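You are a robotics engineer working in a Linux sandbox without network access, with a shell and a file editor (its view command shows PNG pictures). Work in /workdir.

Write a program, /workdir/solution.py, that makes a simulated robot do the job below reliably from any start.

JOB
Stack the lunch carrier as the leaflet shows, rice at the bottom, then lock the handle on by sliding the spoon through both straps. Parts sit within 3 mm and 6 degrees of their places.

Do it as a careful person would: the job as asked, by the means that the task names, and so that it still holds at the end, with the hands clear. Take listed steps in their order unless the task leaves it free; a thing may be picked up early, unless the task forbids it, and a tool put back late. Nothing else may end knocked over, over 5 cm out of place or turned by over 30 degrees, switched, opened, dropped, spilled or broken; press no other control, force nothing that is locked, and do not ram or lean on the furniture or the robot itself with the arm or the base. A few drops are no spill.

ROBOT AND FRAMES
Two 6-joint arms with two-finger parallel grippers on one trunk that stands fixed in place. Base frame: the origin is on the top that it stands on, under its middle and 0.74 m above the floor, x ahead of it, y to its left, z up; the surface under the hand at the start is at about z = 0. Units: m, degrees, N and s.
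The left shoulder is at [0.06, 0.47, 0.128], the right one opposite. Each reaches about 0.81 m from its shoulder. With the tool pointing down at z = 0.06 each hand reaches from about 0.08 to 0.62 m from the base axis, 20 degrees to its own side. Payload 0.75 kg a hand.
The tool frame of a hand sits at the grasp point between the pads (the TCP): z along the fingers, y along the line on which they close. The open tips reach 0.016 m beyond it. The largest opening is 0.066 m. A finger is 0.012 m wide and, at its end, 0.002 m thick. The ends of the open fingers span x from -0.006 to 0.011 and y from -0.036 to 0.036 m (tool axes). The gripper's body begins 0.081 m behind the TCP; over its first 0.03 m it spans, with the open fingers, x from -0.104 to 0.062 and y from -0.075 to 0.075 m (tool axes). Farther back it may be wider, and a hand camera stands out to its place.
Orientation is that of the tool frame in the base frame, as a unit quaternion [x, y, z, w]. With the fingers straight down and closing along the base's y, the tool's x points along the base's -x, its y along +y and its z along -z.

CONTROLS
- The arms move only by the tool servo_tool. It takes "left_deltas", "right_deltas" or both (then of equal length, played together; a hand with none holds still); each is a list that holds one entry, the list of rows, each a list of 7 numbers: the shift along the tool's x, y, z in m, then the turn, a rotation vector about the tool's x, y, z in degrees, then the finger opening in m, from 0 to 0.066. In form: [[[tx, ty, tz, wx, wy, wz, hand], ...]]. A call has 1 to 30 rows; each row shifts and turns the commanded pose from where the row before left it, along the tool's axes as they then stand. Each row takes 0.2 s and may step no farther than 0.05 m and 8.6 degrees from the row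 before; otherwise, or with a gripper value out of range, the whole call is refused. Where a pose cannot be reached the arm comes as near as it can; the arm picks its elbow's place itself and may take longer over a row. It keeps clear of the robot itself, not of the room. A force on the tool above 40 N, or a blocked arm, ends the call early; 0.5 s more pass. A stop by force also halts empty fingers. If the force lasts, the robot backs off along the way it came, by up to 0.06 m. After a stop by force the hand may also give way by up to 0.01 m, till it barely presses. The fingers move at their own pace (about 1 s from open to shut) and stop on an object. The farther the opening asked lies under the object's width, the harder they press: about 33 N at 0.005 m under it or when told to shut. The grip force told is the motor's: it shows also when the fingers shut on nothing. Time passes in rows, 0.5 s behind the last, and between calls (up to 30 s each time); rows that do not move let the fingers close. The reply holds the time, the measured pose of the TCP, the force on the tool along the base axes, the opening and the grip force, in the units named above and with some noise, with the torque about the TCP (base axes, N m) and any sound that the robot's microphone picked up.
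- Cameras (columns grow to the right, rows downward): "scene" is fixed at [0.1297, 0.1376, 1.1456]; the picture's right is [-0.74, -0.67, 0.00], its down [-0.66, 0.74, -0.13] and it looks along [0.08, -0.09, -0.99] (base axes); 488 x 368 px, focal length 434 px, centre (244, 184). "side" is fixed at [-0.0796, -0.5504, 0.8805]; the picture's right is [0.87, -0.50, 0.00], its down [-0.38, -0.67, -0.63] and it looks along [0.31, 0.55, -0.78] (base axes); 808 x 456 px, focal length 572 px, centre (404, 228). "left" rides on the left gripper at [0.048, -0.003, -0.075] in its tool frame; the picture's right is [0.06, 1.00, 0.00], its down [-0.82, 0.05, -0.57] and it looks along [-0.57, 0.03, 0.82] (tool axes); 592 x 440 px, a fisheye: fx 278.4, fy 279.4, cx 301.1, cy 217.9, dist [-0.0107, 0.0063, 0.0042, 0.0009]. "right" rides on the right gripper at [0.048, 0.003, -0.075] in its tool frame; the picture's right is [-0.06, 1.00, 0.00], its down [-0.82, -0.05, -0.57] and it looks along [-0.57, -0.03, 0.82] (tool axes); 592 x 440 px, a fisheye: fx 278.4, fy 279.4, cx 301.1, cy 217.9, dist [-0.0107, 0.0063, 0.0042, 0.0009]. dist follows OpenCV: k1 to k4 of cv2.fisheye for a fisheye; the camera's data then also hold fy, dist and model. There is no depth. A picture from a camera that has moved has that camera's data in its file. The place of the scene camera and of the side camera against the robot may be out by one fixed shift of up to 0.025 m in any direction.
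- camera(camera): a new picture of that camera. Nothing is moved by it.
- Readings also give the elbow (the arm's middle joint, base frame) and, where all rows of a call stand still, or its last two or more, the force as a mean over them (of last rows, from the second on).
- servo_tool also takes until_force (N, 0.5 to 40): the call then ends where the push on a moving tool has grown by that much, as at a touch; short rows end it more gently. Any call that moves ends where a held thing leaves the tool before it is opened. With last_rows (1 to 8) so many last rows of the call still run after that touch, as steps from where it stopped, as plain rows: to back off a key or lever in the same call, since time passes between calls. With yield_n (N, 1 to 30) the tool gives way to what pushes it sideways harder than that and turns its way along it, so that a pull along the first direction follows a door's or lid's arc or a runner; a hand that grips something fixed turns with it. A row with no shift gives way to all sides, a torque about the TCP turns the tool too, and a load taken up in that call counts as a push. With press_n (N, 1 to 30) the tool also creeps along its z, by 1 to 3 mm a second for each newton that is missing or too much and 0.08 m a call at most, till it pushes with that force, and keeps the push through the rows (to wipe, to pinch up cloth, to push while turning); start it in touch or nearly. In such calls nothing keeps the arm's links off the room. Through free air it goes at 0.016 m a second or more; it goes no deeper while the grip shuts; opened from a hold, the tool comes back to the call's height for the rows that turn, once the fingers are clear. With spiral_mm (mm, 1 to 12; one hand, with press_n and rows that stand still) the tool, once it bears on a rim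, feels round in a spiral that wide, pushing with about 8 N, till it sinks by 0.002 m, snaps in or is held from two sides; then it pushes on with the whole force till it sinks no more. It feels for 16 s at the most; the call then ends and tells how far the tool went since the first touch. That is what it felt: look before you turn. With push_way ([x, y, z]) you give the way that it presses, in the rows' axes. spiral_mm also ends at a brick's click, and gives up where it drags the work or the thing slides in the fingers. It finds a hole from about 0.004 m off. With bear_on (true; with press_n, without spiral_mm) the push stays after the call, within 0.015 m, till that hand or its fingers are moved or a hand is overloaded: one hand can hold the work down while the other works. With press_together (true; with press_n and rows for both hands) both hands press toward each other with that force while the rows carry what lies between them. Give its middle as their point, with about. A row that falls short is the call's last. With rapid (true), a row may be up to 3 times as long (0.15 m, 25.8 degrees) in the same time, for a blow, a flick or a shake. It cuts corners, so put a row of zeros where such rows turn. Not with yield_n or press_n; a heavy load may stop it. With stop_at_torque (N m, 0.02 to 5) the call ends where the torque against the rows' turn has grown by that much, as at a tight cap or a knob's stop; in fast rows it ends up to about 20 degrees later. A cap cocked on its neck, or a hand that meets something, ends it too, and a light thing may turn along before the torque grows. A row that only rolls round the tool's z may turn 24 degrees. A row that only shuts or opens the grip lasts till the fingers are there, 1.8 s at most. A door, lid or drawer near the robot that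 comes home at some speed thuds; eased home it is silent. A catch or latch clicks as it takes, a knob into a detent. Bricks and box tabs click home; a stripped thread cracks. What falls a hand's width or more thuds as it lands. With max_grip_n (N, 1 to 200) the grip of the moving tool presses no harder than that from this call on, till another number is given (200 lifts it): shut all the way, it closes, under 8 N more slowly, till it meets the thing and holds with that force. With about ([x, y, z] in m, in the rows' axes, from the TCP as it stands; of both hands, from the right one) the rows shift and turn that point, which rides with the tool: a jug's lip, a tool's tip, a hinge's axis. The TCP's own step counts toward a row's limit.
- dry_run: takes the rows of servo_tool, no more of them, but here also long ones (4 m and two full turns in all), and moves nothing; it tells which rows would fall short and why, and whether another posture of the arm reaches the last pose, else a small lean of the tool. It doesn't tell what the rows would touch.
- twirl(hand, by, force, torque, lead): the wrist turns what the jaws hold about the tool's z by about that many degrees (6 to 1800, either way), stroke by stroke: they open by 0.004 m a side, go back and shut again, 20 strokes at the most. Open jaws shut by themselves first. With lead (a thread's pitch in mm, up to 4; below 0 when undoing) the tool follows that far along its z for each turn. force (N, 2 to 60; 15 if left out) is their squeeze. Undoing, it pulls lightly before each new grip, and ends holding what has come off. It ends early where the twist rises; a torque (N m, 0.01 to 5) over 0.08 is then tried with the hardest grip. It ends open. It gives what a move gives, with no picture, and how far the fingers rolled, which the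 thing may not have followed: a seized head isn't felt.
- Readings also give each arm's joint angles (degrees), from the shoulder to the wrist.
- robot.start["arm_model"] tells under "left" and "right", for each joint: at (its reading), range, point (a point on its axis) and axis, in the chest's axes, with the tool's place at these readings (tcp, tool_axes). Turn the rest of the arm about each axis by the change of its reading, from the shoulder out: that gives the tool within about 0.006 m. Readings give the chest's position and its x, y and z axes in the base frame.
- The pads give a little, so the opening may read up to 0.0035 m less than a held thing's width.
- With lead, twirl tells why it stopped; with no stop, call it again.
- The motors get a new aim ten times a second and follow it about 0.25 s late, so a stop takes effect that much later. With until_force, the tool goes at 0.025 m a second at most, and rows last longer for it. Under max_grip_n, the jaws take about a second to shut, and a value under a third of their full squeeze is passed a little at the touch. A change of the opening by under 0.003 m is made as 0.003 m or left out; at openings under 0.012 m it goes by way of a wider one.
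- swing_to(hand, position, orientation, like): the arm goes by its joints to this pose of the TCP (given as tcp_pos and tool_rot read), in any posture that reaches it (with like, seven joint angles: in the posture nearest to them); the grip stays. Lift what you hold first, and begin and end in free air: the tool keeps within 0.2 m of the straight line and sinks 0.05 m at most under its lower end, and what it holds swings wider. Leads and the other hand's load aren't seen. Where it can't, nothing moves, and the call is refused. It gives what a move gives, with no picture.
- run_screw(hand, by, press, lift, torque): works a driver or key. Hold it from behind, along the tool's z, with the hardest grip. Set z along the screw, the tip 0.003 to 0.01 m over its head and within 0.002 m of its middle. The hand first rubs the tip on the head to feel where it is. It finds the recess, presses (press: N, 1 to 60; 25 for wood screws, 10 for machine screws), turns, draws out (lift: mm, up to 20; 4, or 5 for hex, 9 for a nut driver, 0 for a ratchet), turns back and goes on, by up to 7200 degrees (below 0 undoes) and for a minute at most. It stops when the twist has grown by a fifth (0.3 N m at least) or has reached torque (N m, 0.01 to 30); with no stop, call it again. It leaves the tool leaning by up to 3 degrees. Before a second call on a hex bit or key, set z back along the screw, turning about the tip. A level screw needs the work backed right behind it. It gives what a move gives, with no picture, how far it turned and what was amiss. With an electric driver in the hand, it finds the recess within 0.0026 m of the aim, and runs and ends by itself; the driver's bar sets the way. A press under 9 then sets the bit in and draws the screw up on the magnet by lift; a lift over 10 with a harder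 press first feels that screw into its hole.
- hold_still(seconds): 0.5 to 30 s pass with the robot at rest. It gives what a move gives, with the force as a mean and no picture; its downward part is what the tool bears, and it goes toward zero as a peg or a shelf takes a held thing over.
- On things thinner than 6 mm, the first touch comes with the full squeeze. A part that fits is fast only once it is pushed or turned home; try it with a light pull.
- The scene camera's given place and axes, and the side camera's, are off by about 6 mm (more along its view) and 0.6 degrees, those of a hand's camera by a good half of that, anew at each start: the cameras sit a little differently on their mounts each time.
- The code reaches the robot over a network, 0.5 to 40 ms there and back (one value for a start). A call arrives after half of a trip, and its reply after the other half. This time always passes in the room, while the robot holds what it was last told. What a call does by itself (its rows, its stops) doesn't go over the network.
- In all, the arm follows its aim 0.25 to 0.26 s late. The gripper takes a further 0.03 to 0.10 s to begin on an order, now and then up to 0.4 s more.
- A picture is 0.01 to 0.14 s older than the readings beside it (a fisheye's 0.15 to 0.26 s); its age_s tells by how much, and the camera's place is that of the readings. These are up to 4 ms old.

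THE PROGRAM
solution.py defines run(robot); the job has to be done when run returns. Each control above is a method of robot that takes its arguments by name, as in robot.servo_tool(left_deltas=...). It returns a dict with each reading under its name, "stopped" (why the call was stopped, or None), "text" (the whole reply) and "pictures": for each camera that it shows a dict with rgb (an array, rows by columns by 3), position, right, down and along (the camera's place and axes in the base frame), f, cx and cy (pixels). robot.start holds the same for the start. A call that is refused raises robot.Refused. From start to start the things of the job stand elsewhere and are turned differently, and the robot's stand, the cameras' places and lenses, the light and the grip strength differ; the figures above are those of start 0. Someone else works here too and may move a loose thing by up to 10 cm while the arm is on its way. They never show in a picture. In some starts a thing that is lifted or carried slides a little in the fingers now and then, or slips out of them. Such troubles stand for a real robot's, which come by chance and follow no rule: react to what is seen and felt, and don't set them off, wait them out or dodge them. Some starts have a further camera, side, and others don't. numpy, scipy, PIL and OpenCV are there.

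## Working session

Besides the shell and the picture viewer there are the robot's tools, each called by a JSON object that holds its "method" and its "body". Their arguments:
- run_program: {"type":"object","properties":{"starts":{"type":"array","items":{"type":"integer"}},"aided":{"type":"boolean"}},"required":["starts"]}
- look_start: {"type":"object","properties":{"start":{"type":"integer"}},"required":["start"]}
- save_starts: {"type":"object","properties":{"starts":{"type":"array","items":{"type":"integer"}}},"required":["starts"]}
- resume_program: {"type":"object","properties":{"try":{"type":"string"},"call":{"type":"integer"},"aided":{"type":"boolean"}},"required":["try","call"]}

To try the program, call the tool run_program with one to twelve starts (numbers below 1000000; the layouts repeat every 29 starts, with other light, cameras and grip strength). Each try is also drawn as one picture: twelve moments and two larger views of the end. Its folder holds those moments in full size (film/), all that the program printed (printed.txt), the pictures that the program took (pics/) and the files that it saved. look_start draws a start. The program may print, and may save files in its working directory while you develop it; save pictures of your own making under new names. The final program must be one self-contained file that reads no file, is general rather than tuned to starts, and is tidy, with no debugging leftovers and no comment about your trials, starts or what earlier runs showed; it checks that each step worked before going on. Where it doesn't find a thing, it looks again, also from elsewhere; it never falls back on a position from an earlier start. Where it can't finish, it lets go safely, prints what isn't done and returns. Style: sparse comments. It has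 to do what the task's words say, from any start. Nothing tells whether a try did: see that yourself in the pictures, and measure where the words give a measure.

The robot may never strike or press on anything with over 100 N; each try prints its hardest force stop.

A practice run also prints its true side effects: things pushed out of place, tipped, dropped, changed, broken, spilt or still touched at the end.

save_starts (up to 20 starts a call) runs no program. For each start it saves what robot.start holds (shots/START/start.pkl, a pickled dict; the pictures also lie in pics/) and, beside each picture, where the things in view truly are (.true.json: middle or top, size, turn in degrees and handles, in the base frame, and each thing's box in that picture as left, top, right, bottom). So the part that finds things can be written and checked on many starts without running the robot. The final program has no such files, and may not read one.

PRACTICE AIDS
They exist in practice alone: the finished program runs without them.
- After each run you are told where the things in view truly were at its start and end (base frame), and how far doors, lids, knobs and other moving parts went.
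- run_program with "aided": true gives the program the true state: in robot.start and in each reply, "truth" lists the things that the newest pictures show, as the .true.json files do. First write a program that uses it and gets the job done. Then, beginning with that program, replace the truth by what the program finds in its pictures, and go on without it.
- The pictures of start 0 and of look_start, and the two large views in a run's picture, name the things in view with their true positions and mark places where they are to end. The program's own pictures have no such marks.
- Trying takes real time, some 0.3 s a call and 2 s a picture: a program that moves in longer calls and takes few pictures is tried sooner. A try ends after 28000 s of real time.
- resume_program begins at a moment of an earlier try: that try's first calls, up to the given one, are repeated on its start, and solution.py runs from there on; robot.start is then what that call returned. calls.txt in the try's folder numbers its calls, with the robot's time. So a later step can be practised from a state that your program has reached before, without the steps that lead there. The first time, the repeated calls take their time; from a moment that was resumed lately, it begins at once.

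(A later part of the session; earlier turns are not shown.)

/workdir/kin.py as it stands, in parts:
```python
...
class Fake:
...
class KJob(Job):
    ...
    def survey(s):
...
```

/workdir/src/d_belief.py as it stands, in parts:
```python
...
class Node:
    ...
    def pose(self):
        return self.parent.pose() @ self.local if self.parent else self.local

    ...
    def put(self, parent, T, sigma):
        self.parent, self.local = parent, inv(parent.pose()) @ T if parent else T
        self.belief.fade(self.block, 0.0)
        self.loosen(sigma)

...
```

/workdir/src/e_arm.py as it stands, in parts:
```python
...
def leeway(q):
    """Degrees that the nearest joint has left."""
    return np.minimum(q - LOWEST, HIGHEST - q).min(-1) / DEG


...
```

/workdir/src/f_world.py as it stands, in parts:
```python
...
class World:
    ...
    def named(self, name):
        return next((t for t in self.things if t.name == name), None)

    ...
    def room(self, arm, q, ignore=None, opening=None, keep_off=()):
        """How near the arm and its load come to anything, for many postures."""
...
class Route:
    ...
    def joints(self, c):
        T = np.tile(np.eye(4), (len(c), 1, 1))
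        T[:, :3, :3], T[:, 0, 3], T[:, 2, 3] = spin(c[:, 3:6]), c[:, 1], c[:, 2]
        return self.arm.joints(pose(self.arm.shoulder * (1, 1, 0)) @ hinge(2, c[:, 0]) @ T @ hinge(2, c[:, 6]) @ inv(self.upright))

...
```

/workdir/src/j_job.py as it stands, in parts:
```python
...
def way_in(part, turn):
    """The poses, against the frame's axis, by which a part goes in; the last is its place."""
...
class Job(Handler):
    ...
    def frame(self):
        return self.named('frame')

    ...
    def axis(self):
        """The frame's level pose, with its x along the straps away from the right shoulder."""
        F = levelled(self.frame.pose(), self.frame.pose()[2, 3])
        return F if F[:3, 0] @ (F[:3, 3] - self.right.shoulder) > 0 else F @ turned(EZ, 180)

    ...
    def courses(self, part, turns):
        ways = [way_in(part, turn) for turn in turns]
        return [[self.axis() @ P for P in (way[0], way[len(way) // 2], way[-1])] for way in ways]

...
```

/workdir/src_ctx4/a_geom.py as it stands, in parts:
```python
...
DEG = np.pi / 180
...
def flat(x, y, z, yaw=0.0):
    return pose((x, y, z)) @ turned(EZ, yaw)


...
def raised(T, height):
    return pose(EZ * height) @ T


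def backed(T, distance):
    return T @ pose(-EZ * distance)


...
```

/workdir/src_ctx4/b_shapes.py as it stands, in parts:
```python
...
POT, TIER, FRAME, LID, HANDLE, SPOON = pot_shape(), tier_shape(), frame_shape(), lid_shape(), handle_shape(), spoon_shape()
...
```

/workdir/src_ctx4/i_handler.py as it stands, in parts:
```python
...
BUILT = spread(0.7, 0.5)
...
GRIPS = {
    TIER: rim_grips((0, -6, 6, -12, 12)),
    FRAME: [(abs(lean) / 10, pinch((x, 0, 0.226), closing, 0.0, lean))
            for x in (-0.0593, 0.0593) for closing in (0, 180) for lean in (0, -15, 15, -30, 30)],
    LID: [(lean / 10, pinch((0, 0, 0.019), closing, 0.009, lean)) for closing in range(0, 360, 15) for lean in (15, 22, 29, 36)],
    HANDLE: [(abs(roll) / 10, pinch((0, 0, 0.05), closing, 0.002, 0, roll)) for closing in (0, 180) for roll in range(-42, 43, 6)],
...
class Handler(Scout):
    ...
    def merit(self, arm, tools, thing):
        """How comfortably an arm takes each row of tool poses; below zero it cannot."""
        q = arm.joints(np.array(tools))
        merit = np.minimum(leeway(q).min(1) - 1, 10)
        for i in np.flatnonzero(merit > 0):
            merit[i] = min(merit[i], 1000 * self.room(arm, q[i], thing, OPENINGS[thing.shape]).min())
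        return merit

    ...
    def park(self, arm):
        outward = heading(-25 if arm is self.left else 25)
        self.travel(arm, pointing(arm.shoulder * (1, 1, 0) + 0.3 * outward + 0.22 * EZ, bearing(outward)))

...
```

View /workdir/v/m.png

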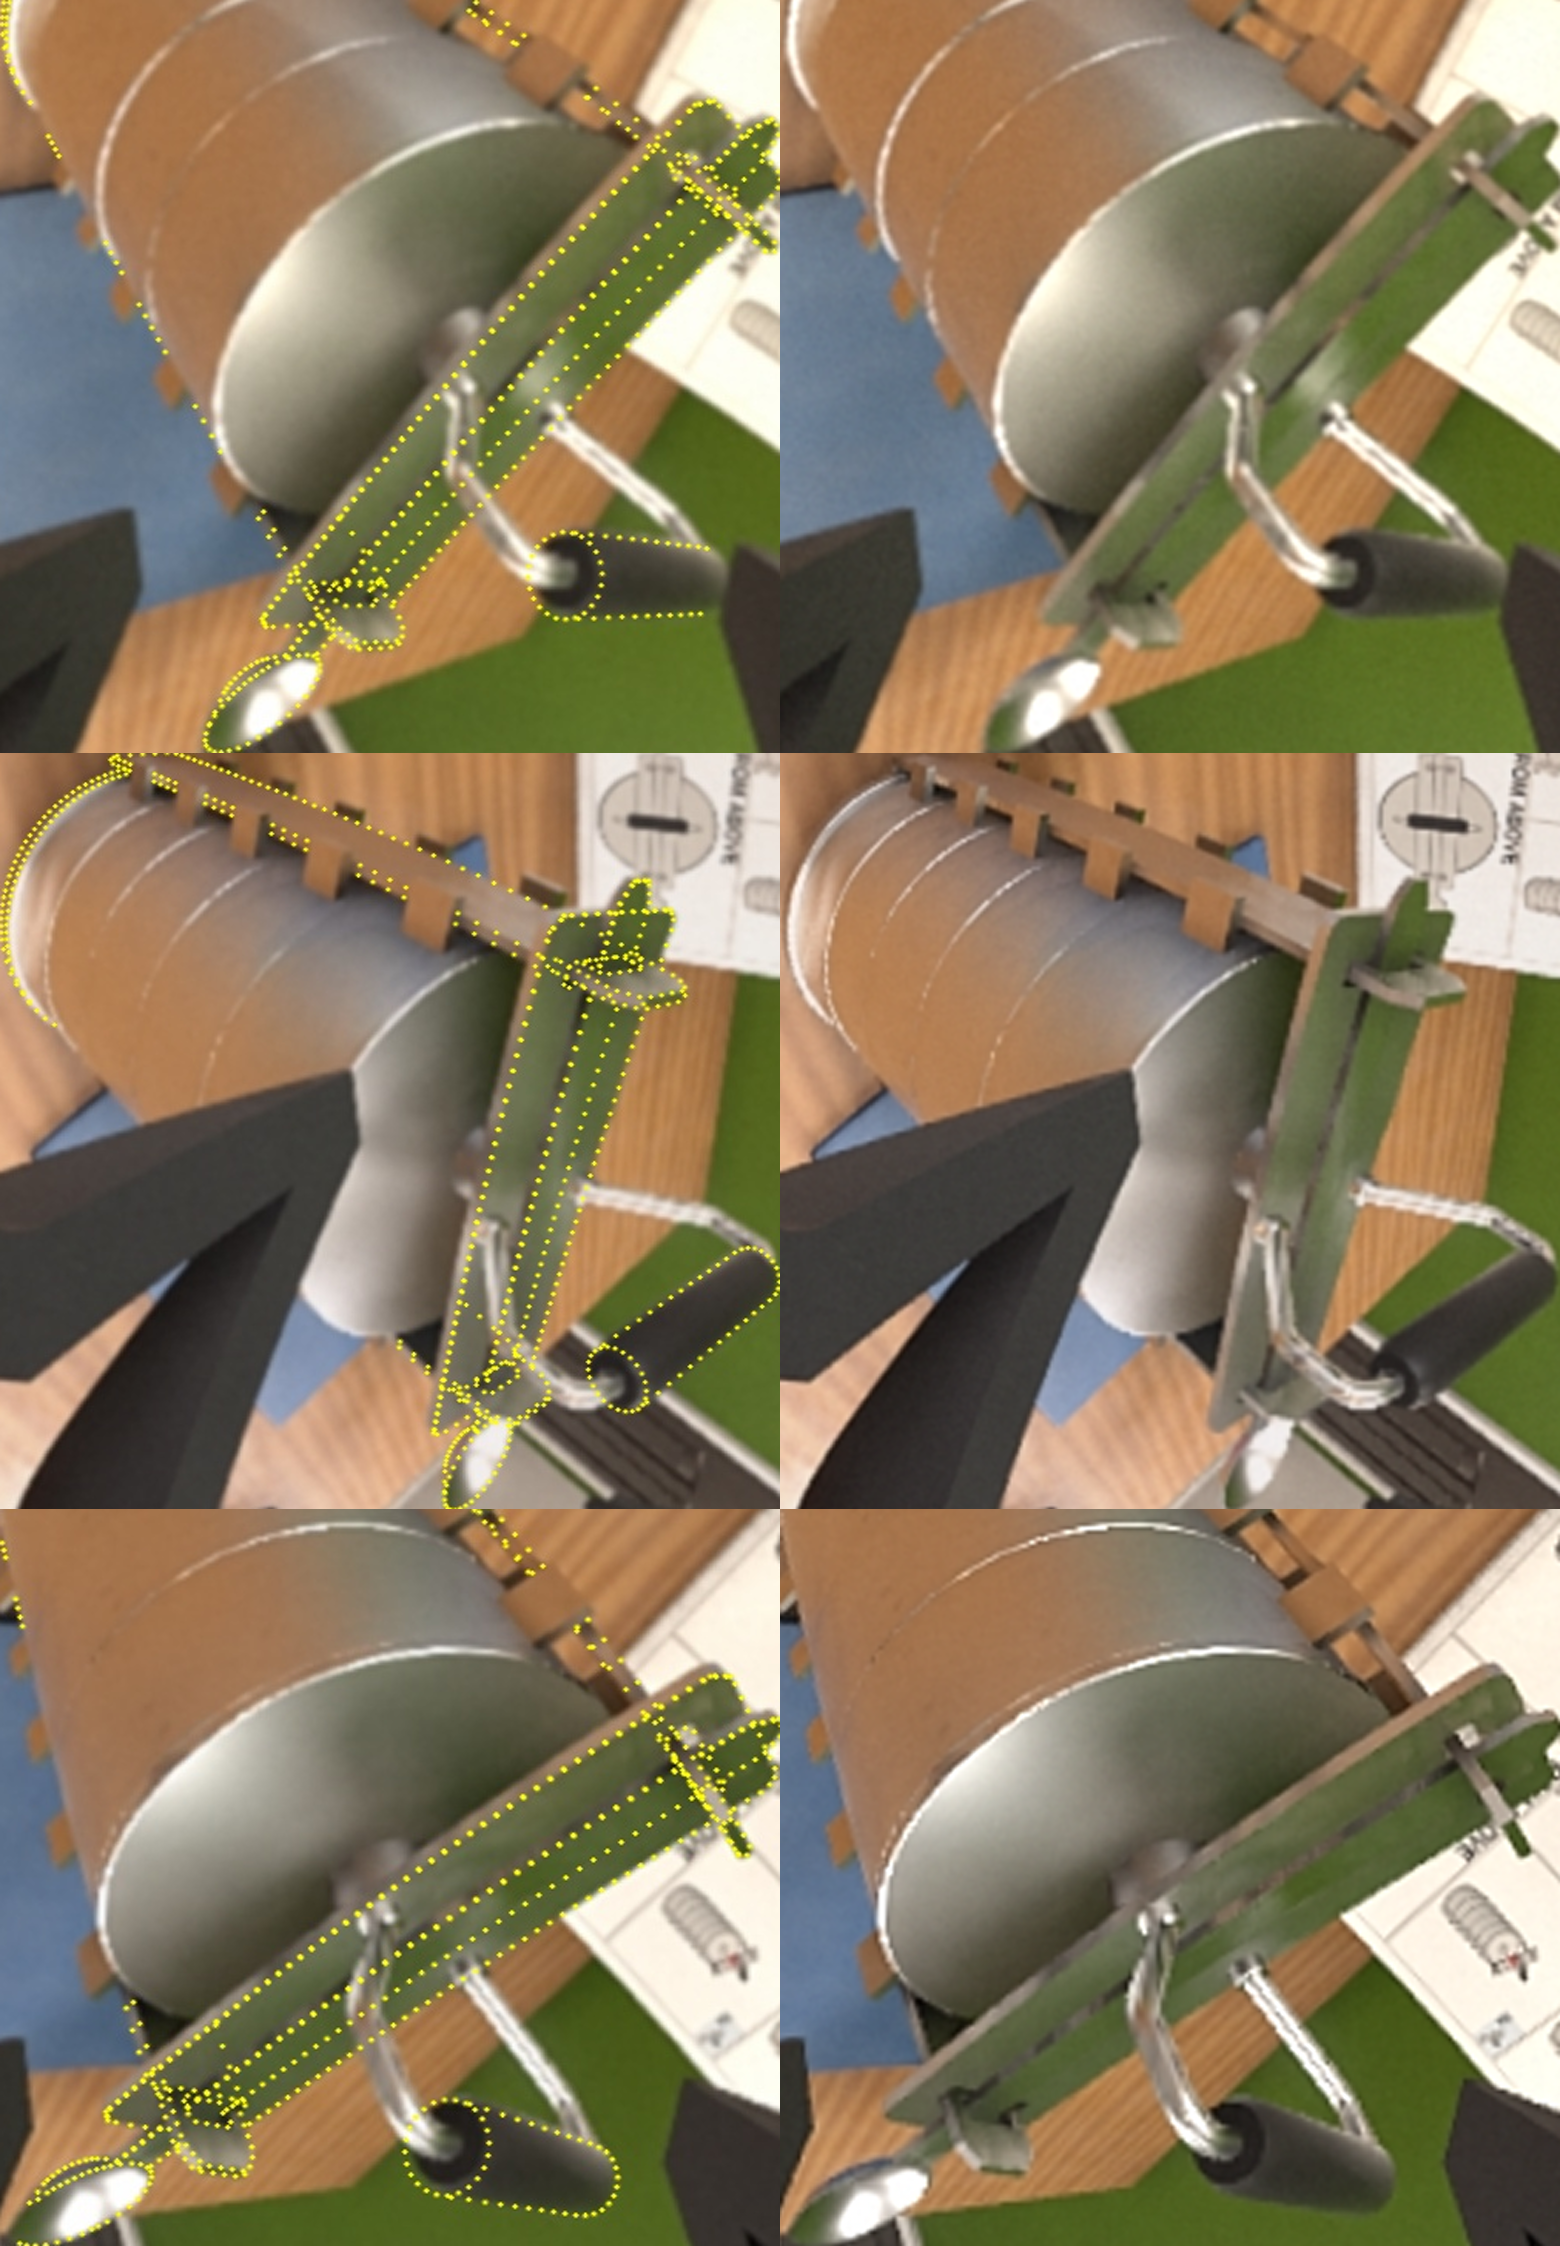

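```bash
cd /workdir && export OMP_NUM_THREADS=1 OPENBLAS_NUM_THREADS=1 && grep "kootu" runs/015_start9/log.txt | head -12 | cut -c1-100; cat > t31.py <<'E'
from kin import *
r=Fake(9); r.shove=None; j=KJob(r); j.survey(); j.park(j.right); j.park(j.left)
j.frame.put(None,flat(.281,.049,0,67),BUILT); a=j.left; k=j.named('kootu')
for n in ('rice','sambar'): j.named(n).put(j.frame,j.axis()@way_in(j.named(n),0)[-1],BUILT)
T=k.pose()
for cost,G in GRIPS[TIER][:60]:
    q=a.joints(np.array([T@G,backed(T@G,.08),raised(T@G,.08)]))
    if leeway(q).min()>-6: print(round(cost,1),(q/DEG).round().tolist(),leeway(q).round(),(j.room(a,q,k,.026)*1000).round(), [j.merit(a,[[P@G for P in c]],k).round(1) for c in j.courses(k,(0,180))])
E
python t31.py | cut -c1-220 | head -24
```

```text
  l#20 kootu s0.51 e115 u4 d3.8/6.6
  l#20 kootu s0.55 e139 u1 d2.1/2.3
  l#20 kootu s0.65 e123 u2 d2.9/1.1
  l#20 kootu s0.53 e138 u2 d1.4/1.4
  r#20 kootu s0.58 e67 u1 d17.9/2.3
  r#20 kootu s0.00 e0 u0 d0.0/0.0
  r#20 kootu s0.00 e0 u0 d0.0/0.0
  r#20 kootu s0.00 e0 u0 d0.0/0.0
  l#20 kootu s0.56 e156 u0 d0.5/1.2
  l#20 kootu s0.59 e192 u2 d0.6/0.6
  l#20 kootu s0.67 e174 u1 d0.6/0.4
  l#20 kootu s0.53 e192 u1 d0.4/0.3
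0.0 [[8.0, -16.0, 142.0, -0.0, 54.0, 46.0], [8.0, -24.0, 132.0, -0.0, 73.0, 46.0], [8.0, -24.0, 132.0, -0.0, 73.0, 46.0]] [13.  5.  5.] [ 32. 112. 112.] [array([8.8]), array([-18.7])]
1.7 [[15.0, -20.0, 146.0, -11.0, 49.0, 60.0], [19.0, -31.0, 137.0, -9.0, 69.0, 60.0], [15.0, -29.0, 136.0, -9.0, 68.0, 56.0]] [ 9. -2. -0.] [ 33. 111. 113.] [array([-2.7]), array([-18.7])]
1.7 [[2.0, -11.0, 138.0, 7.0, 61.0, 36.0], [-0.0, -17.0, 126.0, 6.0, 78.0, 36.0], [2.0, -19.0, 128.0, 7.0, 79.0, 38.0]] [18. 12. 10.] [ 33. 111. 113.] [array([3.8]), array([-18.7])]
0.0 [[10.0, -17.0, 143.0, 0.0, 54.0, -132.0], [10.0, -26.0, 133.0, 0.0, 73.0, -132.0], [10.0, -26.0, 133.0, 0.0, 73.0, -132.0]] [12.  3.  3.] [ 32. 112. 112.] [array([7.9]), array([-18.7])]
1.7 [[3.0, -12.0, 139.0, 8.0, 61.0, -143.0], [1.0, -18.0, 127.0, 6.0, 79.0, -143.0], [3.0, -20.0, 129.0, 7.0, 79.0, -140.0]] [17. 11.  9.] [ 33. 111. 113.] [array([3.8]), array([-18.7])]
1.7 [[17.0, -21.0, 147.0, -11.0, 49.0, -118.0], [21.0, -32.0, 138.0, -9.0, 69.0, -118.0], [17.0, -30.0, 137.0, -9.0, 68.0, -122.0]] [ 8. -3. -1.] [ 33. 111. 113.] [array([-4.]), array([-18.7])]
0.6 [[7.0, -15.0, 142.0, -0.0, 54.0, 51.0], [7.0, -24.0, 131.0, -0.0, 72.0, 51.0], [7.0, -24.0, 131.0, -0.0, 72.0, 51.0]] [14.  5.  5.] [ 32. 112. 112.] [array([0.9]), array([-18.7])]
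2.3 [[15.0, -19.0, 145.0, -11.0, 49.0, 66.0], [18.0, -29.0, 136.0, -9.0, 69.0, 65.0], [15.0, -28.0, 135.0, -9.0, 68.0, 62.0]] [10. -0.  1.] [ 33. 111. 113.] [array([-0.3]), array([-18.7])]
2.3 [[0.0, -10.0, 138.0, 8.0, 60.0, 40.0], [-2.0, -17.0, 126.0, 7.0, 78.0, 40.0], [0.0, -19.0, 128.0, 7.0, 78.0, 42.0]] [19. 12. 10.] [ 33. 111. 113.] [array([0.6]), array([-18.7])]
0.6 [[8.0, -16.0, 142.0, 0.0, 54.0, -128.0], [8.0, -25.0, 132.0, 0.0, 73.0, -128.0], [8.0, -25.0, 132.0, 0.0, 73.0, -128.0]] [13.  4.  4.] [ 32. 112. 112.] [array([8.6]), array([-18.7])]
2.3 [[2.0, -12.0, 138.0, 8.0, 60.0, -139.0], [-1.0, -18.0, 127.0, 7.0, 78.0, -138.0], [2.0, -20.0, 129.0, 7.0, 78.0, -136.0]] [17. 11.  9.] [ 33. 111. 113.] [array([1.4]), array([-18.7])]
2.3 [[17.0, -20.0, 146.0, -12.0, 49.0, -112.0], [20.0, -30.0, 137.0, -10.0, 69.0, -113.0], [17.0, -29.0, 136.0, -9.0, 68.0, -116.0]] [ 9. -1.  0.] [ 33. 111. 113.] [array([-1.2]), array([-18.7])]
0.6 [[9.0, -17.0, 143.0, -0.0, 54.0, 41.0], [9.0, -25.0, 132.0, -0.0, 73.0, 41.0], [9.0, -25.0, 132.0, -0.0, 73.0, 41.0]] [12.  4.  4.] [ 32. 112. 112.] [array([8.2]), array([-18.7])]
2.3 [[16.0, -22.0, 147.0, -10.0, 48.0, 54.0], [19.0, -32.0, 138.0, -8.0, 68.0, 54.0], [16.0, -30.0, 137.0, -8.0, 67.0, 51.0]] [ 7. -3. -1.] [ 33. 111. 113.] [array([-5.4]), array([-18.7])]
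2.3 [[4.0, -11.0, 138.0, 7.0, 61.0, 32.0], [2.0, -17.0, 127.0, 6.0, 79.0, 32.0], [4.0, -19.0, 128.0, 6.0, 79.0, 34.0]] [18. 12. 10.] [ 33. 111. 113.] [array([6.4]), array([-18.7])]
0.6 [[11.0, -18.0, 144.0, 0.0, 54.0, -137.0], [11.0, -26.0, 133.0, 0.0, 73.0, -137.0], [11.0, -26.0, 133.0, 0.0, 73.0, -137.0]] [11.  3.  3.] [ 32. 112. 112.] [array([0.9]), array([-18.7])]
2.3 [[5.0, -12.0, 139.0, 7.0, 61.0, -147.0], [3.0, -18.0, 128.0, 6.0, 79.0, -147.0], [5.0, -21.0, 129.0, 6.0, 79.0, -145.0]] [17. 11.  8.] [ 33. 111. 113.] [array([2.9]), array([-18.7])]
2.3 [[18.0, -23.0, 148.0, -10.0, 48.0, -124.0], [21.0, -33.0, 139.0, -9.0, 69.0, -124.0], [18.0, -31.0, 137.0, -8.0, 68.0, -127.0]] [ 6. -4. -2.] [ 33. 111. 113.] [array([-7.5]), array([-18.7])]
1.2 [[6.0, -15.0, 141.0, -0.0, 54.0, 56.0], [6.0, -23.0, 131.0, -0.0, 72.0, 56.0], [6.0, -23.0, 131.0, -0.0, 72.0, 56.0]] [14.  6.  6.] [ 32. 112. 112.] [array([-1.5]), array([-18.7])]
2.9 [[14.0, -18.0, 144.0, -12.0, 50.0, 71.0], [17.0, -28.0, 135.0, -10.0, 69.0, 71.0], [14.0, -27.0, 134.0, -10.0, 69.0, 67.0]] [11.  1.  2.] [ 33. 111. 113.] [array([-4.4]), array([-18.7])]
2.9 [[-1.0, -10.0, 137.0, 9.0, 60.0, 44.0], [-4.0, -17.0, 126.0, 7.0, 77.0, 44.0], [-1.0, -19.0, 128.0, 8.0, 77.0, 47.0]] [19. 12. 10.] [ 33. 111. 113.] [array([-5.9]), array([-18.7])]
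1.2 [[7.0, -16.0, 142.0, 0.0, 54.0, -123.0], [7.0, -24.0, 132.0, 0.0, 72.0, -123.0], [7.0, -24.0, 132.0, 0.0, 72.0, -123.0]] [13.  5.  5.] [ 32. 113. 113.] [array([9.1]), array([-18.7])]
2.9 [[0.0, -11.0, 138.0, 9.0, 60.0, -135.0], [-2.0, -18.0, 127.0, 8.0, 78.0, -134.0], [0.0, -20.0, 128.0, 8.0, 78.0, -132.0]] [18. 11.  9.] [ 33. 111. 113.] [array([0.6]), array([-18.7])]
2.9 [[16.0, -19.0, 145.0, -12.0, 50.0, -107.0], [19.0, -28.0, 136.0, -10.0, 69.0, -107.0], [16.0, -27.0, 135.0, -10.0, 69.0, -111.0]] [10.  1.  2.] [ 33. 111. 113.] [array([1.3]), array([-18.7])]
```

```bash
cd /workdir && ls && wc -l src/*.py
```

```text
bias.py
build.py
dev.py
ed.py
exp
kall.sh
kin.py
lg.sh
mont.py
pics
runs
shots
show.py
solution.py
src
src_ctx3
src_ctx4
start0
t1.py
t10.py
t11.py
t12.py
t13.py
t14.py
t15.py
t16.py
t17.py
t18.py
t19.py
t2.py
t20.py
t21.py
t22.py
t23.py
t24.py
t25.py
t26.py
t27.py
t28.py
t29.py
t3.py
t30.py
t31.py
t4.py
t5.py
t6.py
t7.py
t8.py
t9.py
tab.py
v
  108 src/a_geom.py
  157 src/b_shapes.py
  255 src/c_vision.py
   59 src/d_belief.py
  244 src/e_arm.py
  188 src/f_world.py
  101 src/g_finder.py
   90 src/h_scout.py
  133 src/i_handler.py
  340 src/j_job.py
 1675 total
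```

```bash
cd /workdir && cat src/j_job.py
```

```text
ORDER = (*FOODS, 'lid', 'handle', 'spoon')
STAND = np.array([0.28, 0.04])
STRAP_TOP, PLATE_TOP = 0.248, 0.2323
SEATS = {**{food: 0.004 + 0.04 * i for i, food in enumerate(FOODS)}, 'lid': 0.205, 'handle': 0.229}
TURNS = {TIER: (0, 180), LID: range(0, 360, 15), HANDLE: (0, 180), SPOON: (0,)}
# The spoon's tip along the straps' line and above the handle's plate, and its dip in degrees.
SPOON_WAY = ((-0.1, 0.009, 0), (-0.08, 0.009, 0.5), (-0.067, 0.008, 1), (-0.066, 0.003, 1), (-0.066, 0, 1), (-0.052, 0, 0.7),
             (0, 0, 0.5), (0.051, 0, 0.4), (0.067, 0, 0.3), (0.078, 0, 0), (0.078, 0, 0))
SHOVED = np.r_[0.0045, 0.0045, 0, 0, 0, 3 * DEG]
ROCKED = spread(0.7, 2)


def way_in(part, turn):
    """The poses, against the frame's axis, by which a part goes in; the last is its place."""
    if part.shape is SPOON:
        return [flat(tip, 0, PLATE_TOP + above, 180) @ turned(EY, -dip) @ pose(EX * 0.1008) for tip, above, dip in SPOON_WAY]
    seat = SEATS[part.name]
    heights = {TIER: (STRAP_TOP - 0.022, seat + 0.012), LID: (seat + 0.01,), HANDLE: (STRAP_TOP + 0.004, STRAP_TOP - 0.01)}
    return [flat(0, 0, z, turn) for z in (STRAP_TOP + 0.009, *heights[part.shape], seat)]


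class Job(Handler):
    """The steps of the leaflet."""

    stand, turn, stacked, rightings = None, None, 0, 0

    @property
    def frame(self):
        return self.named('frame')

    def carrier(self):
        """The frame and the parts that were seen to sit on it, from the bottom up."""
        return [self.frame, *map(self.named, ORDER[:self.stacked])]

    def axis(self):
        """The frame's level pose, with its x along the straps away from the right shoulder."""
        F = levelled(self.frame.pose(), self.frame.pose()[2, 3])
        return F if F[:3, 0] @ (F[:3, 3] - self.right.shoulder) > 0 else F @ turned(EZ, 180)

    def against_axis(self, part):
        return inv(self.axis()) @ part.pose()

    def courses(self, part, turns):
        ways = [way_in(part, turn) for turn in turns]
        return [[self.axis() @ P for P in (way[0], way[len(way) // 2], way[-1])] for way in ways]

    def seated(self, part):
        T, place, points = self.against_axis(part), way_in(part, 0)[-1], part.shape.balls[:, :3]
        askew = part.shape.period and abs(wrap(yaw_of(T) - yaw_of(place), part.shape.period)) > 5
        rise = (carry(T, points) - carry(place, points))[:, 2]
        return not askew and np.linalg.norm(gap(T, place)[:2]) < 0.0032 and rise.max() < 0.0035 and rise.min() > -0.006

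    def engaged(self, part):
        """Whether a part is on its way into the carrier, or in it."""
        x, y, z = self.against_axis(part)[:3, 3]
        if part.shape is SPOON:
            return -0.2 < x < 0.05 and abs(y) < 0.02 and z > 0.2
        return part is not self.frame and np.hypot(x, y) < 0.03

    def sees_carrier(self, view, slack=SHOVED):
        fits = [self.see(view, self.frame, slack=slack)] + [self.see(view, part, slack=ROCKED) for part in self.carrier()[1:][-1:]]
        return sum(fit.found.sum() for fit in fits) > 0.33 * sum(fit.extent for fit in fits) + 3

    def stand_frame(self):
        """Sets the empty frame where both arms reach it, with its straps in line with the right arm."""
        self.find_carrier()
        frame = self.frame
        spots, now = self.spots(frame, 0.014), levelled(frame.pose(), frame.pose()[2, 3])
        cost = np.linalg.norm((spots[:, :2] - STAND) * (0.6, 1), axis=1) + 10 * spots[:, 2]
        for arm in self.arms:
            self.park(self.other(arm))
            for spot in spots[np.argsort(cost)[:12]]:
                turn = wrap(bearing(spot - self.right.shoulder) - yaw_of(now), 180)
                for by in (turn, turn - 180 * np.sign(turn)):
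                    shift = np.r_[spot - now[:3, 3], 0, 0, by * DEG]
                    course, end = [raised(nudged(now, t * shift), 0.012) for t in np.linspace(0, 1, 30)], nudged(now, shift)
                    chosen = self.choose(arm, frame, now, GRIPS[FRAME], [course + [raised(end, 0.055)]])
                    if chosen and np.abs(np.diff(arm.joints(np.array(course) @ chosen[0]), axis=0)).max() < 30 * DEG:
                        return self.move_frame(arm, chosen[0], course, end)
        raise Trouble('the frame has no place to stand')

    def move_frame(self, arm, grip, course, end):
        self.take(arm, self.frame, grip)
        arm.glide(arm.holding(course[0]), 0.005)
        arm.play(arm.joints(arm.holding(np.array(course))))
        arm.glide(arm.holding(raised(end, -0.002)), 0.004, free=False)
        self.let_go(arm, None, end, UPRIGHT)
        self.stand = end
        arm.grip(OPEN)
        self.see(self.picture(arm), self.frame)
        if not (self.sees_carrier(self.look_at(arm, self.frame)) and self.stands()):
            raise Trouble('the frame does not stand where it was set')

    def stands(self):
        if self.stand is None:
            return False
        T = inv(self.stand) @ self.frame.pose()
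        return np.linalg.norm(T[:2, 3]) < 0.018 and abs(wrap(yaw_of(T), 180)) < 10

    def lift(self, arm):
        """Takes the held thing off the table, or out of the carrier the way it goes in."""
        thing = arm.held
        if self.engaged(thing):
            x, _, z = (way_in(thing, 0)[0] - self.against_axis(thing))[:3, 3]
            way = x * self.axis()[:3, 0] if thing.shape is SPOON else max(0, z) * EZ
            arm.glide(pose(way) @ arm.tool.pose(), 0.006, free=False)
        elif thing.pose()[2, 3] < 0.04:
            arm.glide(raised(arm.tool.pose(), 0.05))

    def relay(self, part, arm, courses):
        """Has a part set down where the arm can take it along one of the courses."""
        spots, choice = self.spots(part, 0.03), ANY_RIM_GRIPS if part.shape is TIER else GRIPS[part.shape]
        spots[:, 2] -= min(0, part.shape.balls[:, 2].min())
        for helper in (self.other(arm), arm):
            self.park(self.other(helper))
            reach = np.max([np.linalg.norm(spots[:, :2] - a.shoulder[:2], axis=1) for a in (arm, helper)], 0)
            for spot in spots[np.argsort(np.maximum(reach, 0.36) + self.rng.uniform(0, 0.01, len(spots)))[:15]]:
                places = [flat(*spot, bearing(spot - arm.shoulder) + yaw) for yaw in (90, 270, 120, 300, 60, 240, 0, 180)]
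                places = [P for P in places if self.choose(arm, part, P, GRIPS[part.shape], courses)]
                chosen = places and self.choose(helper, part, part.pose(), choice, [[raised(P, 0.04), P] for P in places])
                if chosen:
                    self.take(helper, part, chosen[0])
                    self.lift(helper)
                    self.check_load(helper)
                    return self.set_down(helper, chosen[1][-1])
        raise Trouble(f'the {part.name} is out of reach')

    def fetch(self, arm, part):
        """Takes a part up with a grip that allows it to go in, and notes its turn against the frame's axis."""
        self.turn = None
        for _ in range(3):
            self.park(self.other(arm))
            courses = self.courses(part, TURNS[part.shape])
            chosen = self.choose(arm, part, part.pose(), GRIPS[part.shape], courses)
            if chosen:
                self.turn = yaw_of(inv(self.axis()) @ chosen[1][-1])
                self.take(arm, part, chosen[0])
                self.lift(arm)
                return self.check_load(arm)
            self.relay(part, arm, courses)
        raise Trouble(f'the {part.name} is out of reach')

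    def post(self, arm, part):
        """Sets the other hand where it sees a part go in and is out of the arm's way."""
        looker, toward = self.other(arm), yaw_of(self.axis())
        keep_off = list(arm.balls(arm.joints(arm.holding(np.array(self.courses(part, [self.turn])[0])))))
        if part.shape is TIER:
            points, pick = FRAME.balls[:, :3], ((0.18, 0.28), (45, 75), (toward + 30, toward + 75))
        else:
            points = mm(np.vstack([block((-70, -59, 0, 59, 70), (-15, 15), (230, 245)), block([0], (0, 14, 27), (280, 300))]))
            pick = (0.09, 0.15), (30, 55), (toward - 115, toward - 65)
        self.vantage(looker, carry(self.axis(), points), np.ones(len(points)), *pick, 0, keep_off)
        if not self.sees_carrier(self.picture(looker), 3 * SHOVED):
            raise Trouble('the carrier is not where it was')

    def watch(self, arm):
        """Looks at the load and the carrier with both hands."""
        own, others = self.picture(arm), self.picture(self.other(arm))
        if not self.sees_load(arm, own):
            raise Trouble(f'the {arm.held.name} is not seen in the fingers')
        if not self.sees_carrier(others):
            raise Trouble('the carrier is not where it was')
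        self.see(others, arm.held)
        self.sees_carrier(own, None)
        note('rel', arm.held, self.frame)

    def insert(self, arm, part, way):
        """Takes the held part along a way, looking at it and setting it right at each stage, and lets go at its end."""
        def goal(P):
            return arm.holding(self.axis() @ P)

        *stages, place = way
        for i, stage in enumerate(stages):
            arm.glide(goal(stage), np.clip(arm.miss(goal(stage)) / 12, 0.003, 0.008))
            self.watch(arm)
            if i and arm.miss(goal(stage)) > 0.005:
                raise Trouble(f'the {part.name} is caught on its way in')
            for _ in range(3):
                if arm.miss(goal(stage)) < 0.0015:
                    break
                arm.settle(goal(stage), 0.0011, 6)
                self.watch(arm)
        arm.glide(goal(raised(place, -0.001 if part.shape is SPOON else -0.0035)), 0.003, free=False)
        self.watch(arm)
        if not self.seated(part):
            raise Trouble(f'the {part.name} does not go home')
        self.let_go(arm, self.frame, self.axis() @ place, 2 * BUILT)

    def inspect(self, part, hands):
        self.stacked = ORDER.index(part.name)
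        views = [self.picture(hand) for hand in hands]
        for view in views:
            self.sees_carrier(view)
        seen = [self.see(view, part, slack=SLID).good for view in views]
        note('rel', part, self.frame)
        if not (any(seen) and self.seated(part)):
            raise Trouble(f'the {part.name} does not sit in its place')
        self.stacked += 1

    def fit(self, part, offset):
        arm = self.left if part.shape is TIER else self.right
        if not (self.stacked or self.stands() or self.engaged(part)):
            if arm.held:
                self.set_down(arm, part.home)
            self.stand_frame()
        if not arm.held:
            self.fetch(arm, part)
        self.post(arm, part)
        way = pose(offset) @ np.array(way_in(part, self.turn))
        self.travel(arm, arm.holding(self.axis() @ way[0]))
        self.insert(arm, part, way)
        self.inspect(part, (arm, self.other(arm)))
        if part.shape is TIER:
            arm.glide(raised(arm.tool.pose(), STRAP_TOP - 0.03 - SEATS[part.name]), 0.02)

    def handle_leans(self):
        handle = self.named('handle')
        handle.loosen(ROCKED)
        for hand in self.arms:
            self.see(self.picture(hand), handle)
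        note('rel', handle, self.frame)
        return tilt_of(self.against_axis(handle)) > 2

    def right_handle(self):
        """Sets a leaning handle level, with its plate a little away from the side that it leans to."""
        self.rightings += 1
        arm, handle = self.right, self.named('handle')
        self.park(self.left)
        T = self.against_axis(handle)
        self.turn = 180 * round(yaw_of(T) / 180)
        place = flat(0, T[1, 3] - 0.001 * np.sign(T[1, 2]), SEATS['handle'], self.turn)
        chosen = self.choose(arm, handle, handle.pose(), GRIPS[HANDLE], self.courses(handle, [self.turn]))
        if not chosen:
            raise Trouble('the leaning handle is out of reach')
        self.take(arm, handle, chosen[0])
        self.post(arm, handle)
        self.insert(arm, handle, [raised(place, 0.0025), place])

    def clear(self, arm, keep):
        """Gets a hand clear of everything; what it still holds is put back, unless it may keep a sound grip."""
        arm.pause()
        thing = arm.held
        if thing and grips(arm, thing) and thing not in self.carrier()[1:]:
            self.lift(arm)
            if not (keep and self.sees_load(arm, self.picture(arm))):
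                self.set_down(arm, thing.home)
            return
        if thing:
            arm.held = None
            if thing is self.frame:
                thing.put(None, levelled(thing.pose()), UPRIGHT)
            elif self.engaged(thing):
                T = thing.pose()
                thing.put(self.frame, T if thing.shape is SPOON else levelled(T, self.axis()[2, 3] + SEATS[thing.name]), SLID)
            else:
                thing.put(None, levelled(thing.pose(), RESTS[thing.shape][0]), NEW)
        if arm.asked == 0:
            arm.grip(min(OPEN, arm.opening + 0.012))
        if self.room(arm, arm.q[None])[0] < 0.015:
            arm.retreat(0.04)

    def find_carrier(self):
        """Looks at the frame and, where it has been moved, for it."""
        for widen in (0, 3, 8, 8) if self.stacked else (0,):
            with self.above(OVER_FRAME if widen else OVER_PARTS):
                view = self.look_at(self.lookers(self.frame)[0], self.frame)
            if widen:
                self.frame.loosen(widen * SHOVED)
                self.see(view, self.carrier()[-1], 0.4)
            if self.sees_carrier(view, 3 * SHOVED):
                return
        self.find_again(self.frame)

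    def recover(self, keep):
        """Gets the hands clear after a trouble, and looks where things are now."""
        for arm in self.arms:
            self.clear(arm, keep and self.turn is not None and arm.held is not self.frame)
        self.find_carrier()
        part = self.handled
        if part is None or part in self.carrier() or any(arm.held for arm in self.arms):
            return
        if self.engaged(part) and any(self.see(self.look_at(hand, part), part, 0.4, 2 * SLID).good for hand in self.lookers(part)):
            self.stacked += int(self.seated(part))
        else:
            part.put(None, levelled(part.pose()), NEW)
            self.find_again(part)

    def do(self):
        self.survey()
        note('surveyed')
        troubles = 0
        for _ in range(40):
            try:
                if troubles:
                    self.recover(keep=troubles % 3 > 0)
                if self.rightings < {7: 3, 8: 7}.get(self.stacked, 0) and not self.right.held and self.handle_leans():
                    self.right_handle()
                elif self.stacked < len(ORDER):
                    self.fit(self.named(ORDER[self.stacked]), self.rng.normal(0, 0.001, 3) * (troubles > 1))
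                else:
                    self.park(self.right)
                    return self.inspect(self.named('spoon'), [self.left])
                troubles = 0
            except Trouble as trouble:
                print(trouble)
                note('TROUBLE', trouble)
                troubles += 1
                if troubles == 10:
                    return

    def leave(self):
        """Lets go of anything that is held and takes the hands away."""
        def lower(arm):
            arm.glide(arm.holding(levelled(arm.held.pose(), 0.006)), 0.005, free=False)

        for arm in self.arms:
            if arm.held or arm.asked == 0:
                attempt(self.clear, arm, False)
            if arm.held:
                attempt(lower, arm)
                attempt(self.let_go, arm, None, arm.held.pose(), NEW)
        for arm in self.arms[::-1]:
            attempt(self.park, arm)


def attempt(action, *arguments):
    try:
        action(*arguments)
    except Trouble as trouble:
        print(trouble)


def run(robot):
    job = Job(robot)
    attempt(job.do)
    job.leave()
    undone = ORDER[job.stacked:]
    print('not in place: ' + ', '.join(undone) if undone else 'the carrier is stacked and locked')
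```

```bash
cd /workdir && cat src/i_handler.py
```

```text
PAD = 0.004
MOVED = np.r_[0.012, 0.012, 0.002, 2 * DEG, 2 * DEG, 8 * DEG]
SLID = spread(3, 4)
BUILT = spread(0.7, 0.5)


def pinch(point, closing, depth, lean=0.0, roll=0.0):
    """A grip on a point that lies depth beyond the TCP, closing along a bearing; lean turns it about that line, roll across it."""
    return pose(point) @ turned(EZ, closing - 90) @ DOWN @ turned(EY, lean) @ turned(EX, roll) @ pose((-PAD, 0, -depth))


def rim_grips(offsets):
    return [(abs(offset) / 10 + abs(lean) / 6, pinch(0.0528 * heading(side + offset) + 0.045 * EZ, side + offset + flip, 0.003, lean))
            for side in (90, 270) for offset in offsets for flip in (0, 180) for lean in (0, -10, 10)]


GRIPS = {
    TIER: rim_grips((0, -6, 6, -12, 12)),
    FRAME: [(abs(lean) / 10, pinch((x, 0, 0.226), closing, 0.0, lean))
            for x in (-0.0593, 0.0593) for closing in (0, 180) for lean in (0, -15, 15, -30, 30)],
    LID: [(lean / 10, pinch((0, 0, 0.019), closing, 0.009, lean)) for closing in range(0, 360, 15) for lean in (15, 22, 29, 36)],
    HANDLE: [(abs(roll) / 10, pinch((0, 0, 0.05), closing, 0.002, 0, roll)) for closing in (0, 180) for roll in range(-42, 43, 6)],
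    SPOON: [(abs(lean) / 10 + cost, pinch((0.0783, 0, 0.002), 270, depth, lean))
            for cost, depth in ((0, 0.008), (7, 0.0125)) for lean in (0, -10, 10)]}
ANY_RIM_GRIPS = rim_grips((0, -20, 20, -40, 40))
OPENINGS = {TIER: 0.026, FRAME: 0.03, LID: 0.046, HANDLE: 0.044, SPOON: 0.048}
WIDTHS = {TIER: (0.0015, 0.007), FRAME: (0.001, 0.007), LID: (0.016, 0.026), HANDLE: (0.009, 0.018), SPOON: (0.022, 0.031)}


def grips(arm, thing):
    low, high = WIDTHS[thing.shape]
    return low < arm.opening < high


class Handler(Scout):
    """Takes things up and sets them down."""

    handled = None

    def merit(self, arm, tools, thing):
        """How comfortably an arm takes each row of tool poses; below zero it cannot."""
        q = arm.joints(np.array(tools))
        merit = np.minimum(leeway(q).min(1) - 1, 10)
        for i in np.flatnonzero(merit > 0):
            merit[i] = min(merit[i], 1000 * self.room(arm, q[i], thing, OPENINGS[thing.shape]).min())
        return merit

    def choose(self, arm, thing, T, choice, courses):
        """The best of a choice of grips on a thing at T, and the course (poses of the thing) that it allows; or None."""
        standoff = 0.062 if thing.shape is FRAME else 0.08
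        picks = self.merit(arm, [[T @ G, backed(T @ G, standoff), raised(T @ G, standoff)] for _, G in choice], thing)
        options = []
        for (cost, G), pick in zip(choice, picks):
            if pick > 0:
                for course, place in zip(courses, self.merit(arm, [[P @ G for P in course] for course in courses], thing)):
                    if place > 0:
                        options.append((min(pick, place) + 0.2 * (pick + place) - cost + self.rng.normal(0, 0.2), G, course))
        return max(options, key=lambda option: option[0])[1:] if options else None

    def spots(self, thing, margin):
        """Points where a thing can stand free, wholly on the table or on a board."""
        points = block(np.arange(0.12, 0.44, 0.01), np.arange(-0.36, 0.5, 0.01), [0.01])
        footprint = max(0.058, np.hypot(*thing.shape.balls[:, :2].T).max() - 0.01)
        free = np.min([np.linalg.norm(points - p * (1, 1, 0), axis=1) - r
                       for p, r in ((EZ, 0.08), (self.left.shoulder, 0.14), (self.right.shoulder, 0.14))], 0) > footprint
        rests = np.zeros(len(points))
        for other in self.things:
            local = carry(inv(levelled(other.pose())), points)
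            if other.shape is BOARD:
                beyond = np.abs(local[:, :2]) - other.shape.pieces[0].points[:, :2].max(0)
                inside = beyond.max(1) < -footprint
                free &= inside | (np.linalg.norm(beyond.clip(0), axis=1) > footprint + 0.004)
                rests[inside] = BOARD.level
            elif other is not thing:
                free &= np.linalg.norm(local[:, None, :2] - other.shape.balls[:, :2], axis=2).min(1) > footprint + margin
        return np.c_[points[:, :2], rests][free]

    def park(self, arm):
        outward = heading(-25 if arm is self.left else 25)
        self.travel(arm, pointing(arm.shoulder * (1, 1, 0) + 0.3 * outward + 0.22 * EZ, bearing(outward)))

    def take(self, arm, thing, grip):
        """Brings the open fingers round a thing in stages, looking whether it is still there, and shuts them."""
        note('take', thing.name, arm.side, 'q', (arm.joints(thing.pose() @ grip) / DEG).round())
        self.handled = thing
        stages = (0.062, 0.04, 0.0) if thing.shape is FRAME else (0.08, 0.03, 0.0)
        self.travel(arm, backed(thing.pose() @ grip, stages[0]))
        arm.grip(OPEN)
        for before, distance in zip(stages, stages[1:]):
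            fit = self.see(self.picture(arm), thing, slack=MOVED)
            if not fit.good or fit.jumped and (fit.share < 0.45 or np.linalg.norm(fit.shift[:3]) > 0.008):
                raise Trouble(f'the {thing.name} is not where it was')
            arm.grip(OPENINGS[thing.shape])
            if distance == 0:
                arm.settle(backed(thing.pose() @ grip, before - 0.005), 0.002, 2)
            arm.glide(backed(thing.pose() @ grip, distance))
        arm.settle(thing.pose() @ grip, 0.0014, 3)
        arm.grip(0.0)
        note('gripped', arm.opening)
        if not grips(arm, thing):
            raise Trouble(f'the fingers have missed the {thing.name}')
        if thing.parent is None:
            thing.home = thing.pose()
        arm.held, arm.pivot = thing, carry(grip, (PAD, 0, 0.006))
        thing.put(arm.tool, thing.pose(), BUILT)
        thing.loosen(SLID, arm.pivot)

    def sees_load(self, arm, view):
        """Measures how the held thing sits in the fingers."""
        arm.held.loosen(spread(0.2, 0.3), arm.pivot)
        return grips(arm, arm.held) and any(self.see(view, arm.held, 0.33, slack, arm.pivot).good for slack in (SLID, 3 * SLID))

    def check_load(self, arm):
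        if not self.sees_load(arm, self.picture(arm)):
            raise Trouble(f'the {arm.held.name} is not seen in the fingers')

    def let_go(self, arm, parent, T, sigma):
        thing, arm.held = arm.held, None
        thing.put(parent, T, sigma)
        arm.grip(OPENINGS[thing.shape])
        arm.retreat(0.055 if thing.shape is FRAME else 0.032)

    def set_down(self, arm, T):
        thing = arm.held
        self.travel(arm, arm.holding(raised(T, 0.03)))
        self.sees_load(arm, self.picture(arm))
        arm.glide(arm.holding(raised(T, 0.008)))
        arm.settle(arm.holding(raised(T, 0.008)), 0.002, 2)
        arm.glide(arm.holding(raised(T, -0.002)), 0.004, free=False)
        self.let_go(arm, None, T, UPRIGHT if thing.shape is FRAME else LYING)
        self.see(self.picture(arm), thing)
```

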